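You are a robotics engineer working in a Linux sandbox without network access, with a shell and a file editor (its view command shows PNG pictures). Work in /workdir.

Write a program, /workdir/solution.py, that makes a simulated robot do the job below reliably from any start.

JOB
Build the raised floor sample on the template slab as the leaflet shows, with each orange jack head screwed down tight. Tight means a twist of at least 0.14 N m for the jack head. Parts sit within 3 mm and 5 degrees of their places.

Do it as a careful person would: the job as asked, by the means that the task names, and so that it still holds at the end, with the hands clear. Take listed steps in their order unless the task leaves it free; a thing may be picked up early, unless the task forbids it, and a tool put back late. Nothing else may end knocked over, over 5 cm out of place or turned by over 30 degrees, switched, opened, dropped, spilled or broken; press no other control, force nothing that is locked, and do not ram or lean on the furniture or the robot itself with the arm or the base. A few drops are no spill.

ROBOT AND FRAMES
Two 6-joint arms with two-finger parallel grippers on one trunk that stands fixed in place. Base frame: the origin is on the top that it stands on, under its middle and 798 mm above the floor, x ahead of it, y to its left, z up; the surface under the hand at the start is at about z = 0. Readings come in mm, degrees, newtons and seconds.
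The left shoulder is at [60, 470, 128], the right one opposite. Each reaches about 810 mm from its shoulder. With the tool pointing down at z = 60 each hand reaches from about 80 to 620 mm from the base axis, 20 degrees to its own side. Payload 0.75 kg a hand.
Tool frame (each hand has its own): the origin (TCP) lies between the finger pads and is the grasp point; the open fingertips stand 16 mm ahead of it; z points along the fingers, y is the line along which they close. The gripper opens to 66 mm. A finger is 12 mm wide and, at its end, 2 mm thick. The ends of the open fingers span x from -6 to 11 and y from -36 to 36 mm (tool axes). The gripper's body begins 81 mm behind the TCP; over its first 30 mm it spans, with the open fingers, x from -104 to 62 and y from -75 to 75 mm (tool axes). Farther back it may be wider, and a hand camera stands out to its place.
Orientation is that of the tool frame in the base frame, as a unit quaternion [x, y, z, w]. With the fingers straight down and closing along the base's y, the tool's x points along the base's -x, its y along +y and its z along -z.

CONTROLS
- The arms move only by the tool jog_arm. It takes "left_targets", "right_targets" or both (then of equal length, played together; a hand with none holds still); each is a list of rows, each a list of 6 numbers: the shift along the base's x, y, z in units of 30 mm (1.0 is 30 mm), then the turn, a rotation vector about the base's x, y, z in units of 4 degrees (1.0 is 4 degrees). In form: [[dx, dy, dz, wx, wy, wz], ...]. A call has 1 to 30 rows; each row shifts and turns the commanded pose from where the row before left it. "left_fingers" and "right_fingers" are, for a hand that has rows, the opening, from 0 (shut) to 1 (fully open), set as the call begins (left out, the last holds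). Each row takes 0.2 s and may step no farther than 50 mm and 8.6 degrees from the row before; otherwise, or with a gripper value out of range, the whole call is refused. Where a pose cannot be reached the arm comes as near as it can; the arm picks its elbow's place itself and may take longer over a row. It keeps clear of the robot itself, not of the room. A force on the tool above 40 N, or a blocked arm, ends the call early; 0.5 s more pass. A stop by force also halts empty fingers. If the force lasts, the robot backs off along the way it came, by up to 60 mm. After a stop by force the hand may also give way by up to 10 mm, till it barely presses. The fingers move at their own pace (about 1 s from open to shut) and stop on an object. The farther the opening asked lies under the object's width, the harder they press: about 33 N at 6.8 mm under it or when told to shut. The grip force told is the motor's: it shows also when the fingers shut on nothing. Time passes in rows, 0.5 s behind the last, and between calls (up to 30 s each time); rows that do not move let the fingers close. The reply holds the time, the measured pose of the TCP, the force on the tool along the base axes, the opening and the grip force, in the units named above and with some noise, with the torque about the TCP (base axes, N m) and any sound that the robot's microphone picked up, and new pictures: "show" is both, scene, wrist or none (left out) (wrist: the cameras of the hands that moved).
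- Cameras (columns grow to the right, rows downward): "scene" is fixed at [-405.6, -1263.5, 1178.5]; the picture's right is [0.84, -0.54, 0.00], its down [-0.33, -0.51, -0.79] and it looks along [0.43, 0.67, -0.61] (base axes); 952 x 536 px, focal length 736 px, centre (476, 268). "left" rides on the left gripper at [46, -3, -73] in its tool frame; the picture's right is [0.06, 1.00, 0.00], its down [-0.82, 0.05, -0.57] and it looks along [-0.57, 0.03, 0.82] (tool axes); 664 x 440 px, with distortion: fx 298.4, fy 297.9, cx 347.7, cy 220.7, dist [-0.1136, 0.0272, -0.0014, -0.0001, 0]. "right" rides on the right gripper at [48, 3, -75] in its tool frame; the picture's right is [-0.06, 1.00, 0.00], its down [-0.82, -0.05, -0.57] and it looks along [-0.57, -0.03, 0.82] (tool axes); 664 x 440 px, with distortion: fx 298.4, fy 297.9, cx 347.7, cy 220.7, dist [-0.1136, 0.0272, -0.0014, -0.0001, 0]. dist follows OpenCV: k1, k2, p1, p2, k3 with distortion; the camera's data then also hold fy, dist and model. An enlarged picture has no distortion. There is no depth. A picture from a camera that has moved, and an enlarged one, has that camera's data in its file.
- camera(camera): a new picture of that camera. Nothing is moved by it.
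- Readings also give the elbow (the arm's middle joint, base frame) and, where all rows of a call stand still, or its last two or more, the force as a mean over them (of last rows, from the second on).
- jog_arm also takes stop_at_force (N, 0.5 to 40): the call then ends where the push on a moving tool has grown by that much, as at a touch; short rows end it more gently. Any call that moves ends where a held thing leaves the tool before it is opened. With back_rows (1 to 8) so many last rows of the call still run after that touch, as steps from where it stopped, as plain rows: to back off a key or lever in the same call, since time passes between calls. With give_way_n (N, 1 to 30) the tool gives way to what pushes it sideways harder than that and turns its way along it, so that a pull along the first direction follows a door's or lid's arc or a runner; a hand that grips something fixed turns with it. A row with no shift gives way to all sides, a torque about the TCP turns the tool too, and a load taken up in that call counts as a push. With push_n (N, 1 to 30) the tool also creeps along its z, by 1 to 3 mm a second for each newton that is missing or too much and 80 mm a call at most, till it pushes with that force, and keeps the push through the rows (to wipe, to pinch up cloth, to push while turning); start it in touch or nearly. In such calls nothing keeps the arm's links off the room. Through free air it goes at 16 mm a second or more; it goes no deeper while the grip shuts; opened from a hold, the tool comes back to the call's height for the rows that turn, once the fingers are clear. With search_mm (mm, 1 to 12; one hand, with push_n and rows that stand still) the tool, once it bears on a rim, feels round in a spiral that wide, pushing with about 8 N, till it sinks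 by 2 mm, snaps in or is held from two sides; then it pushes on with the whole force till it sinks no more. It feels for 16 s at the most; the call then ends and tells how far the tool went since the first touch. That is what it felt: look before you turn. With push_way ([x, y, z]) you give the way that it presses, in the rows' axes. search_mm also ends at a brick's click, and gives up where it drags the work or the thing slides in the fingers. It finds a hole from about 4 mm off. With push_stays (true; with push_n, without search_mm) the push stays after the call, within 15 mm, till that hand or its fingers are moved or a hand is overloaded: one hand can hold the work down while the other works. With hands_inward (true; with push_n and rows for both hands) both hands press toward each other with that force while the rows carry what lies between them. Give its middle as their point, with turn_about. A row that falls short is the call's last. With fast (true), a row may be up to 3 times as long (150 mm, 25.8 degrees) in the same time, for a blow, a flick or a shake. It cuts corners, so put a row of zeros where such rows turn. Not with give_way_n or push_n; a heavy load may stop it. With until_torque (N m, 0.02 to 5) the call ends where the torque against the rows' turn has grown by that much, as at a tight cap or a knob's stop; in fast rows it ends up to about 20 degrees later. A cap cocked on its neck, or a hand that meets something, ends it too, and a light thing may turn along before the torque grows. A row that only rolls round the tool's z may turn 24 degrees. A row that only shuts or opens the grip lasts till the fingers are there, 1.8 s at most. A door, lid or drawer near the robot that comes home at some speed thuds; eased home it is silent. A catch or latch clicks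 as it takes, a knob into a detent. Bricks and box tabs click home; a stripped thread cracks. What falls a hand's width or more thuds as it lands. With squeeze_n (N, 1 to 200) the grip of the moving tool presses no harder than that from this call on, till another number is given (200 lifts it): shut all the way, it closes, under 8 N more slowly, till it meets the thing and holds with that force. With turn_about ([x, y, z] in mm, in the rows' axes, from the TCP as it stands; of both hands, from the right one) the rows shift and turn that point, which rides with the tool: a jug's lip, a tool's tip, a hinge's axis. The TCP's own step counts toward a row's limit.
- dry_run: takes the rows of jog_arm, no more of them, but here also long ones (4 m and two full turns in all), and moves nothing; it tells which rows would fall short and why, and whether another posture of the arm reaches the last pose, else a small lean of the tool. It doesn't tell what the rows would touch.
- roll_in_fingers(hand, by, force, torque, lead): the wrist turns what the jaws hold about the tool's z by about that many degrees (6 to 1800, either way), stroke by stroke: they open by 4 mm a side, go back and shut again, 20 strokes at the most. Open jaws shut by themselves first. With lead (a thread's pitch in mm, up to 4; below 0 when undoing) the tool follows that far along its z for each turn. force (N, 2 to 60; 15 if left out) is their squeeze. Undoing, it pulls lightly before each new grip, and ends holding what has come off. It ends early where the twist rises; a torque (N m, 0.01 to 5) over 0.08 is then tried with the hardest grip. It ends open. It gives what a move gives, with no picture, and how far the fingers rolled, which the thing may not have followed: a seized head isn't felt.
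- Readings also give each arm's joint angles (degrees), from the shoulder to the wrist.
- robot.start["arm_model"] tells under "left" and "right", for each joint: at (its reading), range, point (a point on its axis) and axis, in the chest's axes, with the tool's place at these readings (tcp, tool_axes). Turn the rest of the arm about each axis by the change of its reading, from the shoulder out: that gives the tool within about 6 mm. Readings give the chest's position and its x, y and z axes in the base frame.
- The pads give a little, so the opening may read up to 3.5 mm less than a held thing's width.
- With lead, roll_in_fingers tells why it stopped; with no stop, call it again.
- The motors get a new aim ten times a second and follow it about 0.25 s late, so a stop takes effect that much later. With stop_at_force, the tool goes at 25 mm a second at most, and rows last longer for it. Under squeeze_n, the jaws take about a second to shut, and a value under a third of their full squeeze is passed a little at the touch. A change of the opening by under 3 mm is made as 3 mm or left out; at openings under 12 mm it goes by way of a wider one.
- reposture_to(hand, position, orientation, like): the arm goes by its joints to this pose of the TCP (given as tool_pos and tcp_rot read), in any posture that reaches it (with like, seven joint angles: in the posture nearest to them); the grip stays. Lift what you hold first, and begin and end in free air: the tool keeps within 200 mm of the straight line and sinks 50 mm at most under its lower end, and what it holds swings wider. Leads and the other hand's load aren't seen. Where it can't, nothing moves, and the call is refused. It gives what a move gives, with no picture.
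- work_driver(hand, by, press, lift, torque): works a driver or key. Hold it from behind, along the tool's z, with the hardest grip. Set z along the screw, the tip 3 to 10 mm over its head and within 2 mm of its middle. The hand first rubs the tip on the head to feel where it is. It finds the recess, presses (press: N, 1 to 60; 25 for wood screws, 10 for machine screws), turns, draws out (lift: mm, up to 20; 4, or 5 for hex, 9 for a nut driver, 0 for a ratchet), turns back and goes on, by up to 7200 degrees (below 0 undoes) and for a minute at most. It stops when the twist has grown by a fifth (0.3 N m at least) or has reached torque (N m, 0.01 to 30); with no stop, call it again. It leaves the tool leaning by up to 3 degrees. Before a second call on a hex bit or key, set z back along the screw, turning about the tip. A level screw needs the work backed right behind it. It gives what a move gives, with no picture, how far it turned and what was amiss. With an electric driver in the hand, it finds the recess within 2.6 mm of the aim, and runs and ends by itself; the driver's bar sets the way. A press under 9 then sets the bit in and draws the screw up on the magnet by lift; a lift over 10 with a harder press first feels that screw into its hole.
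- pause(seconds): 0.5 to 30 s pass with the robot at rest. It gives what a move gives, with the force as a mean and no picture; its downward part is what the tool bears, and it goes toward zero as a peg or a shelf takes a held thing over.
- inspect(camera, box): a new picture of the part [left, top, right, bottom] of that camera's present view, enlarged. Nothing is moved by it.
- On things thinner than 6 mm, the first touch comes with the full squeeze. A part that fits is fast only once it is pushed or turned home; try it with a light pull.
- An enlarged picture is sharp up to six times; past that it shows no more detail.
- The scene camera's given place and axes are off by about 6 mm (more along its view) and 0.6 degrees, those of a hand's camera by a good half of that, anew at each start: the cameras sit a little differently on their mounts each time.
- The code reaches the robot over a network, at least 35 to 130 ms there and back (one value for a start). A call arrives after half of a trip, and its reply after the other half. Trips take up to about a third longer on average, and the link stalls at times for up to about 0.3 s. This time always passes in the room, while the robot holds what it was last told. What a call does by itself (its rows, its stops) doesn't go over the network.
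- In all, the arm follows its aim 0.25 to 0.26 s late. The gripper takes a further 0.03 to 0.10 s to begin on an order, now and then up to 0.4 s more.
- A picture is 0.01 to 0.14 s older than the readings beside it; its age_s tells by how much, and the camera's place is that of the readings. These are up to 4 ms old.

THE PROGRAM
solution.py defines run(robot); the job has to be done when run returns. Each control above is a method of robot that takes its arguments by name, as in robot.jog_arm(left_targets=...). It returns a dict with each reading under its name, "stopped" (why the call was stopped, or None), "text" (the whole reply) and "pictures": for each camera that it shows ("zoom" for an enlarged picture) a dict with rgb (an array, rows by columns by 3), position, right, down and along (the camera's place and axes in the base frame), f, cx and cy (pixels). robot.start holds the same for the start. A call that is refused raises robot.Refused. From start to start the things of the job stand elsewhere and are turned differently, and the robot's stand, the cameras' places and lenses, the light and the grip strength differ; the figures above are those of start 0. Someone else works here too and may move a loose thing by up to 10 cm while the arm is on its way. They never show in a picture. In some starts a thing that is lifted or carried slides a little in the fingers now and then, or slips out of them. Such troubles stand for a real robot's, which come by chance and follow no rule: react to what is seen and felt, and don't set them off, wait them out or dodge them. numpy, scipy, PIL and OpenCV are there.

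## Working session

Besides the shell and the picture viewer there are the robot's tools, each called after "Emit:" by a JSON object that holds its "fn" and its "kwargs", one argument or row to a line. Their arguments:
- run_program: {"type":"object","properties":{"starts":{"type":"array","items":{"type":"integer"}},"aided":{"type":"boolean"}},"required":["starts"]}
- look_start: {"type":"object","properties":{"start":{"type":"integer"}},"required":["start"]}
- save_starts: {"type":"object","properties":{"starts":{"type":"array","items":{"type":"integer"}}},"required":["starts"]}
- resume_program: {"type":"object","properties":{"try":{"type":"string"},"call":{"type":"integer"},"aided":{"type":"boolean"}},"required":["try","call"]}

Start 0 reads:
time_s: 0.0
left_tool_pos: [346.8, 63.6, 224.9]
left_tcp_rot: [0.004, 1.0, 0.007, -0.004]
left_wrist_force: [0.3, -0.2, 0.2]
left_torque: [0.0, -0.01, 0.01]
left_grip_width: 66.0
left_gripper_force: 0.1
left_joint angles: [54.8, 32.1, 0.0, 43.6, 0.0, 105.3, 54.3]
left_elbow: [180.9, 297.9, 350.1]
right_tool_pos: [298.9, -188.6, 295.1]
right_tcp_rot: [-0.002, 1.0, -0.004, -0.003]
right_wrist_force: [-0.1, -1.2, 0.1]
right_torque: [-0.01, 0.01, -0.02]
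right_grip_width: 66.0
right_gripper_force: 0.0
right_joint angles: [49.7, 4.0, 0.0, 72.2, 0.1, 104.5, 49.4]
right_elbow: [112.0, -409.1, 423.1]
chest position: [0.1, 0.1, 128.0]
chest axes: [[1.0, -0.0002, 0.0], [0.0002, 1.0, 0.0], [0.0, 0.0, 1.0]]
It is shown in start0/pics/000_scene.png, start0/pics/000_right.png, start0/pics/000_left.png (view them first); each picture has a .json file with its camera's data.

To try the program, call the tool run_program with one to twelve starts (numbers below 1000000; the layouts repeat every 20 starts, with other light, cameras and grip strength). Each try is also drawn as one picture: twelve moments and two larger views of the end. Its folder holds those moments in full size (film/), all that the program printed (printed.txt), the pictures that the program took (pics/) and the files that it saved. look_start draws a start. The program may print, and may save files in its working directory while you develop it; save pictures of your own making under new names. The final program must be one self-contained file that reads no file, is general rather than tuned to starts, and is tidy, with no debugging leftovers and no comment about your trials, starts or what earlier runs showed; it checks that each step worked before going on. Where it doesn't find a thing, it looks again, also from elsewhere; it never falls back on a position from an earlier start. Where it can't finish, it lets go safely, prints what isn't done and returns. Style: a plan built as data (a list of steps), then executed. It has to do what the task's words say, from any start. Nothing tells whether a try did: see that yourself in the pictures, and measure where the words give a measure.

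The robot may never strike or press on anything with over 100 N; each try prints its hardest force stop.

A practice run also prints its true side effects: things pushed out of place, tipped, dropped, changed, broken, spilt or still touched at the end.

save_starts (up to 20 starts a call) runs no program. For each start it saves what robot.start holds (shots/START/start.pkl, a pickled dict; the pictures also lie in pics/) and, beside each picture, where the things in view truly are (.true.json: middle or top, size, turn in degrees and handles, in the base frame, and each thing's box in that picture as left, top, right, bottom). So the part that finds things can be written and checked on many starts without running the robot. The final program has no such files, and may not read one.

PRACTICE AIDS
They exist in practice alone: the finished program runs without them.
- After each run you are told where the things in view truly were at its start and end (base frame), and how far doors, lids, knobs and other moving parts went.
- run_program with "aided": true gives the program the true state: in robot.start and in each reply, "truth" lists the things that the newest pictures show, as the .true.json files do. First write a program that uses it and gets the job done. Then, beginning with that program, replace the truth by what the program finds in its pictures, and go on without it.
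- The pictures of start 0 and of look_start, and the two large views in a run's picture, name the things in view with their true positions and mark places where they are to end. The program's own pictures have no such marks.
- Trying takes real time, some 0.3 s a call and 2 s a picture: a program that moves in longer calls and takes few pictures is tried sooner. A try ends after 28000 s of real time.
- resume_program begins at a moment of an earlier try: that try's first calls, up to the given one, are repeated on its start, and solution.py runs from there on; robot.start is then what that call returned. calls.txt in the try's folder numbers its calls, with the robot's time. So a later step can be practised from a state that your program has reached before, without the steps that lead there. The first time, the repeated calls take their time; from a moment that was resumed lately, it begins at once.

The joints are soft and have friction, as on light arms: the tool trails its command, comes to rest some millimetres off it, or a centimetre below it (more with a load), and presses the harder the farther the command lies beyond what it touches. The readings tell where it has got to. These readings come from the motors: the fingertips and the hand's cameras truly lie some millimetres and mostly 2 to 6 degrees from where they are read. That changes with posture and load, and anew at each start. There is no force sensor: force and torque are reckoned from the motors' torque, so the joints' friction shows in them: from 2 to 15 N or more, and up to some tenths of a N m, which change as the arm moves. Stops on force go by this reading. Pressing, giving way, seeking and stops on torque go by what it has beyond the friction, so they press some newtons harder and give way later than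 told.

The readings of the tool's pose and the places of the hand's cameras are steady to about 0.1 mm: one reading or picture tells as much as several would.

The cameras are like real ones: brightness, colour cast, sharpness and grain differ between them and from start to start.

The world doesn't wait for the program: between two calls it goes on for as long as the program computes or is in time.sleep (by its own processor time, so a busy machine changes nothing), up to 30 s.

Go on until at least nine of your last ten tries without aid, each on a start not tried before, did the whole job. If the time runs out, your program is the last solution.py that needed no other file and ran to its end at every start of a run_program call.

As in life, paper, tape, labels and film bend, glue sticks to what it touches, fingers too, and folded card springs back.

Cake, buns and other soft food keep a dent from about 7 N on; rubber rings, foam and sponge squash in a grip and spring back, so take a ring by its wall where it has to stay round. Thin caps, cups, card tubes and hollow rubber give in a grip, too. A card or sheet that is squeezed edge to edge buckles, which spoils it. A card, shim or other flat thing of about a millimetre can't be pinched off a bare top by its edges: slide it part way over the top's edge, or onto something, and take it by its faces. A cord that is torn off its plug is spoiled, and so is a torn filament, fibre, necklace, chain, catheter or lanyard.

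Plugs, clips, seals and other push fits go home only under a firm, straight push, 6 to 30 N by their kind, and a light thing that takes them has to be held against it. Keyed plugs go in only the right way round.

```bash
cd /workdir; ls -laR . | head -50; cat start0/pics/*.json; nproc; free -g; python3 -V; pip list 2>/dev/null
```

```text
.:
total 16
drwxr-xr-x  4 agent agent 4096 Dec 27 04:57 .
drwxr-xr-x 22 root  root  4096 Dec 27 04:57 ..
drwxr-xr-x  2 agent agent 4096 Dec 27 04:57 pics
drwxr-xr-x  3 agent agent 4096 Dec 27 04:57 start0

./pics:
total 8
drwxr-xr-x 2 agent agent 4096 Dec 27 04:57 .
drwxr-xr-x 4 agent agent 4096 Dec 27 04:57 ..

./start0:
total 12
drwxr-xr-x 3 agent agent 4096 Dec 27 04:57 .
drwxr-xr-x 4 agent agent 4096 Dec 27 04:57 ..
drwxr-xr-x 2 agent agent 4096 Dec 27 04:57 pics

./start0/pics:
total 1684
drwxr-xr-x 2 agent agent   4096 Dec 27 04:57 .
drwxr-xr-x 3 agent agent   4096 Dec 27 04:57 ..
-rw-r--r-- 1 agent agent    274 Jan  1  1970 000_left.json
-rw-r--r-- 1 agent agent 370968 Jan  1  1970 000_left.png
-rw-r--r-- 1 agent agent    275 Jan  1  1970 000_right.json
-rw-r--r-- 1 agent agent 464917 Jan  1  1970 000_right.png
-rw-r--r-- 1 agent agent    194 Jan  1  1970 000_scene.json
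-rw-r--r-- 1 agent agent 861604 Jan  1  1970 000_scene.png
{"position": [301.0, 61.0, 298.1], "right": [-0.0517, 0.9986, 0.0132], "down": [0.8225, 0.0351, 0.5677], "along": [0.5664, 0.0402, -0.8231], "f": 298.4, "cx": 347.7, "cy": 220.7, "fy": 297.9, "dist": [-0.1136, 0.0272, -0.0014, -0.0001, 0], "model": "radial", "age_s": 0.099}{"position": [251.6, -184.4, 370.3], "right": [0.0559, 0.9984, -0.01], "down": [0.8214, -0.0403, 0.569], "along": [0.5677, -0.0399, -0.8223], "f": 298.4, "cx": 347.7, "cy": 220.7, "fy": 297.9, "dist": [-0.1136, 0.0272, -0.0014, -0.0001, 0], "model": "radial", "age_s": 0.089}{"position": [-405.6, -1263.5, 1178.5], "right": [0.841, -0.541, 0.0], "down": [-0.3289, -0.5113, -0.794], "along": [0.4295, 0.6678, -0.6079], "f": 736.3, "cx": 476.0, "cy": 268.0, "age_s": 0.1}2
               total        used        free      shared  buff/cache   available
Mem:               3           0           3           0           0           3
Swap:              0           0           0
Python 3.13.15
```

View /workdir/start0/pics/000_scene.png

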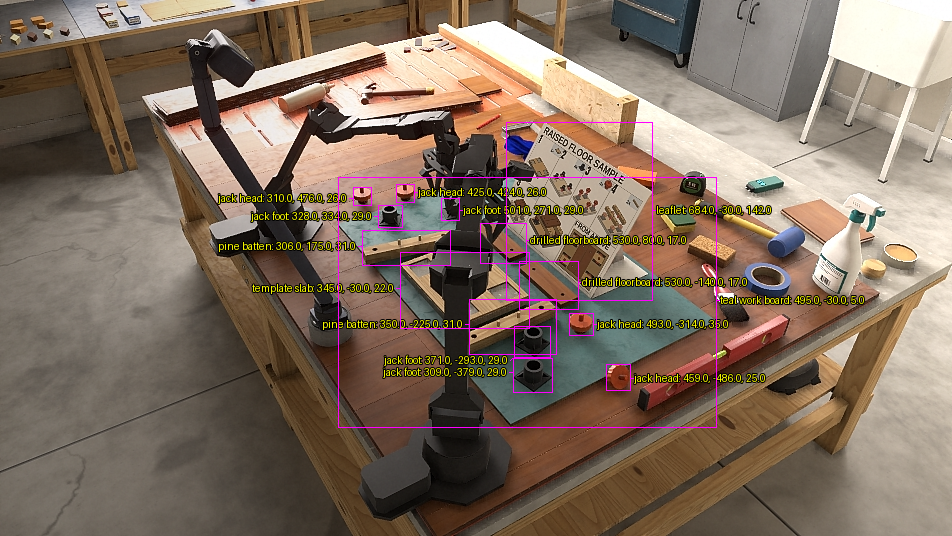

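View /workdir/start0/pics/000_right.png

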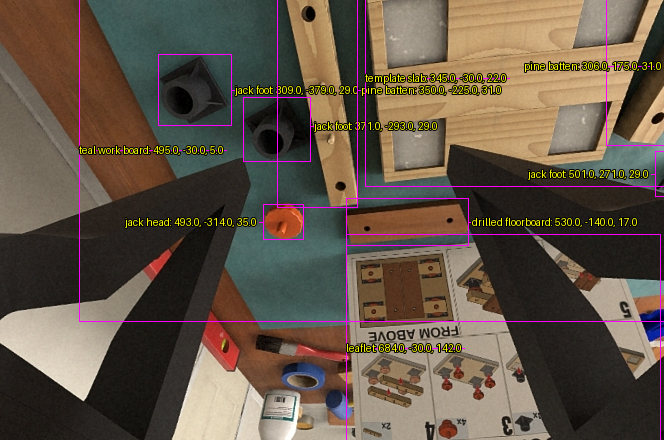

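View /workdir/start0/pics/000_left.png

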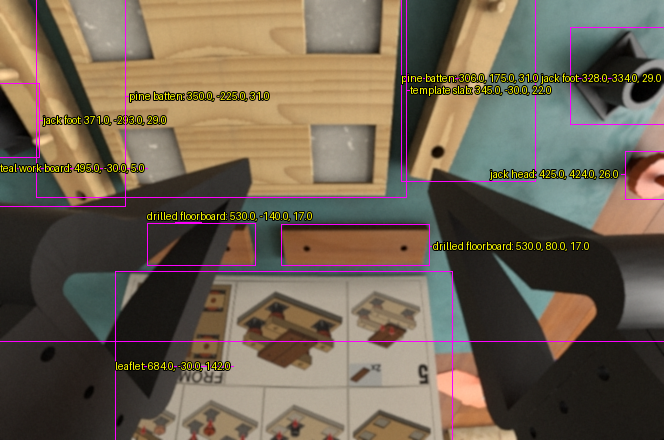

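Emit:
{"fn": "save_starts", "kwargs": {
  "starts": [0,1,2,3,4,5,6,7,8,9,10,11,12,13,14,15,16,17,18,19]
}}

```text
shots/0: start.pkl, pics/000_scene.true.json, pics/000_right.true.json, pics/000_left.true.json
shots/1: start.pkl, pics/000_scene.true.json, pics/000_right.true.json, pics/000_left.true.json
shots/2: start.pkl, pics/000_scene.true.json, pics/000_right.true.json, pics/000_left.true.json
shots/3: start.pkl, pics/000_scene.true.json, pics/000_right.true.json, pics/000_left.true.json
shots/4: start.pkl, pics/000_scene.true.json, pics/000_right.true.json, pics/000_left.true.json
shots/5: start.pkl, pics/000_scene.true.json, pics/000_right.true.json, pics/000_left.true.json
shots/6: start.pkl, pics/000_scene.true.json, pics/000_right.true.json, pics/000_left.true.json
shots/7: start.pkl, pics/000_scene.true.json, pics/000_right.true.json, pics/000_left.true.json
shots/8: start.pkl, pics/000_scene.true.json, pics/000_right.true.json, pics/000_left.true.json
shots/9: start.pkl, pics/000_scene.true.json, pics/000_right.true.json, pics/000_left.true.json
shots/10: start.pkl, pics/000_scene.true.json, pics/000_right.true.json, pics/000_left.true.json
shots/11: start.pkl, pics/000_scene.true.json, pics/000_right.true.json, pics/000_left.true.json
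shots/12: start.pkl, pics/000_scene.true.json, pics/000_right.true.json, pics/000_left.true.json
shots/13: start.pkl, pics/000_scene.true.json, pics/000_right.true.json, pics/000_left.true.json
shots/14: start.pkl, pics/000_scene.true.json, pics/000_right.true.json, pics/000_left.true.json
shots/15: start.pkl, pics/000_scene.true.json, pics/000_right.true.json, pics/000_left.true.json
shots/16: start.pkl, pics/000_scene.true.json, pics/000_right.true.json, pics/000_left.true.json
shots/17: start.pkl, pics/000_scene.true.json, pics/000_right.true.json, pics/000_left.true.json
shots/18: start.pkl, pics/000_scene.true.json, pics/000_right.true.json, pics/000_left.true.json
shots/19: start.pkl, pics/000_scene.true.json, pics/000_right.true.json, pics/000_left.true.json
```

```bash
cd /workdir; python3 -c "
import numpy, scipy, cv2, PIL; print(numpy.__version__, scipy.__version__, cv2.__version__, PIL.__version__)
import importlib.util as u
for m in ['torch','sklearn','skimage','matplotlib','numba','mujoco']: print(m, u.find_spec(m) is not None)
"; which gcc g++ cc; ls -R shots | head -30
```

```text
2.3.5 1.16.1 4.12.0 12.3.0
torch False
sklearn False
skimage False
matplotlib False
numba False
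mujoco True
shots:
0
1
10
11
12
13
14
15
16
17
18
19
2
3
4
5
6
7
8
9

shots/0:
pics
start.pkl

shots/0/pics:
000_left.json
000_left.png
000_left.true.jsonwhich: no gcc in (/usr/local/sbin:/usr/local/bin:/usr/sbin:/usr/bin:/sbin:/bin)
which: no g++ in (/usr/local/sbin:/usr/local/bin:/usr/sbin:/usr/bin:/sbin:/bin)
which: no cc in (/usr/local/sbin:/usr/local/bin:/usr/sbin:/usr/bin:/sbin:/bin)
```

```bash
cd /workdir; cat shots/0/pics/000_scene.true.json; echo; python3 -c "
import pickle
s=pickle.load(open('shots/0/start.pkl','rb'))
for k,v in s.items():
    if k=='pictures':
        for c,p in v.items(): print(c,{a:(b if a!='rgb' else b.shape) for a,b in p.items()})
    else: print(k,':',v)
"
```

```text
{"time_s": 0.0, "things": [{"name": "jack foot", "centre": [501.0, 271.0, 29.0], "size": [60.0, 60.0, 40.0], "yaw": -16.0, "tilt": 0, "foot_top_z": [9.0, 49.0], "box": [441, 198, 459, 220]}, {"name": "jack foot", "centre": [371.0, -293.0, 29.0], "size": [60.0, 60.0, 40.0], "yaw": 107.0, "tilt": 0, "foot_top_z": [9.0, 49.0], "box": [514, 326, 550, 357]}, {"name": "jack foot", "centre": [328.0, 334.0, 29.0], "size": [60.0, 60.0, 40.0], "yaw": 144.0, "tilt": 0, "foot_top_z": [9.0, 49.0], "box": [378, 205, 402, 227]}, {"name": "jack foot", "centre": [309.0, -379.0, 29.0], "size": [60.0, 60.0, 40.0], "yaw": 102.0, "tilt": 0, "foot_top_z": [9.0, 49.0], "box": [513, 358, 552, 392]}, {"name": "pine batten", "centre": [350.0, -225.0, 31.0], "size": [250.0, 36.0, 45.0], "yaw": 0.0, "tilt": 0, "foot_top_z": [9.0, 54.0], "box": [469, 299, 556, 354]}, {"name": "drilled floorboard", "centre": [530.0, -140.0, 17.0], "size": [55.0, 176.0, 15.0], "yaw": 0.0, "tilt": 0, "foot_top_z": [9.0, 24.0], "box": [519, 261, 578, 309]}, {"name": "pine batten", "centre": [306.0, 175.0, 31.0], "size":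 [250.0, 36.0, 45.0], "yaw": 168.0, "tilt": 0, "foot_top_z": [9.0, 54.0], "box": [362, 230, 450, 265]}, {"name": "drilled floorboard", "centre": [530.0, 80.0, 17.0], "size": [55.0, 176.0, 15.0], "yaw": 0.0, "tilt": 0, "foot_top_z": [9.0, 24.0], "box": [480, 223, 526, 263]}, {"name": "jack head", "centre": [425.0, 424.0, 26.0], "size": [53.0, 53.0, 52.0], "yaw": 64.0, "tilt": 0, "foot_top_z": [0.0, 52.0], "box": [396, 184, 414, 202]}, {"name": "jack head", "centre": [459.0, -486.0, 25.0], "size": [53.0, 53.0, 52.0], "yaw": 178.0, "tilt": 57, "foot_top_z": [-15.0, 65.0], "box": [606, 364, 630, 390]}, {"name": "jack head", "centre": [310.0, 476.0, 26.0], "size": [53.0, 53.0, 52.0], "yaw": 69.0, "tilt": 0, "foot_top_z": [0.0, 52.0], "box": [353, 187, 371, 205]}, {"name": "jack head", "centre": [493.0, -314.0, 35.0], "size": [53.0, 53.0, 52.0], "yaw": 106.0, "tilt": 0, "foot_top_z": [9.0, 61.0], "box": [569, 313, 593, 335]}, {"name": "template slab", "centre": [345.0, -30.0, 22.0], "size": [280.0, 210.0, 26.0], "yaw": -90.0, "tilt": 0, "foot_top_z": [9.0, 35.0], "box": [400, 252, 529, 328]}, {"name": "teal work board", "centre": [495.0, -30.0, 5.0], "size": [860.0, 600.0, 9.0], "yaw": -90.0, "tilt": 0, "foot_top_z": [0.0, 9.0], "box": [338, 177, 716, 427]}, {"name": "leaflet", "centre": [684.0, -30.0, 142.0], "size": [420.0, 193.0, 265.0], "yaw": -90.0, "tilt": 0, "foot_top_z": [9.0, 274.0], "box": [506, 122, 652, 300]}]}
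stopped : None
text : time_s: 0.0
left_tool_pos: [346.8, 63.6, 224.9]
left_tcp_rot: [0.004, 1.0, 0.007, -0.004]
left_wrist_force: [0.3, -0.2, 0.2]
left_torque: [0.0, -0.01, 0.01]
left_grip_width: 66.0
left_gripper_force: 0.1
left_joint angles: [54.8, 32.1, 0.0, 43.6, 0.0, 105.3, 54.3]
left_elbow: [180.9, 297.9, 350.1]
right_tool_pos: [298.9, -188.6, 295.1]
right_tcp_rot: [-0.002, 1.0, -0.004, -0.003]
right_wrist_force: [-0.1, -1.2, 0.1]
right_torque: [-0.01, 0.01, -0.02]
right_grip_width: 66.0
right_gripper_force: 0.0
right_joint angles: [49.7, 4.0, 0.0, 72.2, 0.1, 104.5, 49.4]
right_elbow: [112.0, -409.1, 423.1]
chest position: [0.1, 0.1, 128.0]
chest axes: [[1.0, -0.0002, 0.0], [0.0002, 1.0, 0.0], [0.0, 0.0, 1.0]]
time_s : 0.0
left_tool_pos : [346.8, 63.6, 224.9]
left_tcp_rot : [0.004, 1.0, 0.007, -0.004]
left_wrist_force : [0.3, -0.2, 0.2]
left_torque : [0.0, -0.01, 0.01]
left_grip_width : 66.0
left_gripper_force : 0.1
left_joint angles : [54.8, 32.1, 0.0, 43.6, 0.0, 105.3, 54.3]
left_elbow : [180.9, 297.9, 350.1]
right_tool_pos : [298.9, -188.6, 295.1]
right_tcp_rot : [-0.002, 1.0, -0.004, -0.003]
right_wrist_force : [-0.1, -1.2, 0.1]
right_torque : [-0.01, 0.01, -0.02]
right_grip_width : 66.0
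right_gripper_force : 0.0
right_joint angles : [49.7, 4.0, 0.0, 72.2, 0.1, 104.5, 49.4]
right_elbow : [112.0, -409.1, 423.1]
chest position : [0.1, 0.1, 128.0]
chest axes : [[1.0, -0.0002, 0.0], [0.0002, 1.0, 0.0], [0.0, 0.0, 1.0]]
scene {'position': array([ -405.6, -1263.5,  1178.5]), 'right': array([ 0.841, -0.541,  0.   ]), 'down': array([-0.3289, -0.5113, -0.794 ]), 'along': array([ 0.4295,  0.6678, -0.6079]), 'f': 736.3, 'cx': 476.0, 'cy': 268.0, 'age_s': 0.1, 'rgb': (536, 952, 3)}
right {'position': array([ 251.6, -184.4,  370.3]), 'right': array([ 0.0559,  0.9984, -0.01  ]), 'down': array([ 0.8214, -0.0403,  0.569 ]), 'along': array([ 0.5677, -0.0399, -0.8223]), 'f': 298.4, 'cx': 347.7, 'cy': 220.7, 'fy': 297.9, 'dist': array([-1.136e-01,  2.720e-02, -1.400e-03, -1.000e-04,  0.000e+00]), 'model': 'radial', 'age_s': 0.089, 'rgb': (440, 664, 3)}
left {'position': array([301. ,  61. , 298.1]), 'right': array([-0.0517,  0.9986,  0.0132]), 'down': array([0.8225, 0.0351, 0.5677]), 'along': array([ 0.5664,  0.0402, -0.8231]), 'f': 298.4, 'cx': 347.7, 'cy': 220.7, 'fy': 297.9, 'dist': array([-1.136e-01,  2.720e-02, -1.400e-03, -1.000e-04,  0.000e+00]), 'model': 'radial', 'age_s': 0.099, 'rgb': (440, 664, 3)}
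arm_model : {'left': {'at': [54.81, 32.11, 0.0, 43.57, 0.02, 105.28, 54.32], 'range': [[-175.0, 175.0], [-104.0, 70.0], [0.0, 0.0], [2.0, 178.0], [-175.0, 175.0], [-105.0, 126.0], [-175.0, 175.0]], 'point': [[60.0, 470.0, -48.0], [60.0, 470.0, 0.0], [60.0, 470.0, 0.0], [181.0, 298.4, 222.5], [292.6, 140.1, 271.9], [348.5, 60.9, 296.7], [347.4, 62.3, 191.9]], 'axis': [[0.0, 0.0, -1.0], [0.8173, 0.5763, 0.0], [0.0, 0.0, 0.0], [0.8173, 0.5763, 0.0], [-0.5584, 0.7919, -0.2473], [0.8173, 0.5762, -0.0003], [0.0099, -0.0135, 0.9999]], 'slides': [False, False, False, False, False, False, False], 'tcp': [346.6, 63.6, 96.9], 'tool_axes': [[-0.9999, 0.0078, 0.0092], [0.0079, 0.9999, 0.0134], [-0.0091, 0.0135, -0.9999]]}, 'right': {'at': [49.67, 4.02, 0.0, 72.17, 0.05, 104.51, 49.41], 'range': [[-175.0, 175.0], [-104.0, 70.0], [0.0, 0.0], [2.0, 178.0], [-175.0, 175.0], [-105.0, 126.0], [-175.0, 175.0]], 'point': [[60.0, -470.0, -48.0], [60.0, -470.0, 0.0], [60.0, -470.0, 0.0], [112.0, -408.7, 295.1], [237.7, -260.6, 342.9], [300.6, -186.6, 366.8], [299.7, -187.5, 262.0]], 'axis': [[0.0, 0.0, 1.0], [-0.7623, 0.6472, 0.0], [0.0, 0.0, 0.0], [-0.7623, 0.6472, 0.0], [0.6285, 0.7403, 0.2388], [-0.7625, 0.647, 0.0009], [-0.0085, -0.0086, -0.9999]], 'slides': [False, False, False, False, False, False, False], 'tcp': [299.0, -188.3, 167.0], 'tool_axes': [[-1.0, -0.0039, 0.0077], [-0.0039, 1.0, -0.0086], [-0.0077, -0.0086, -0.9999]]}}
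```

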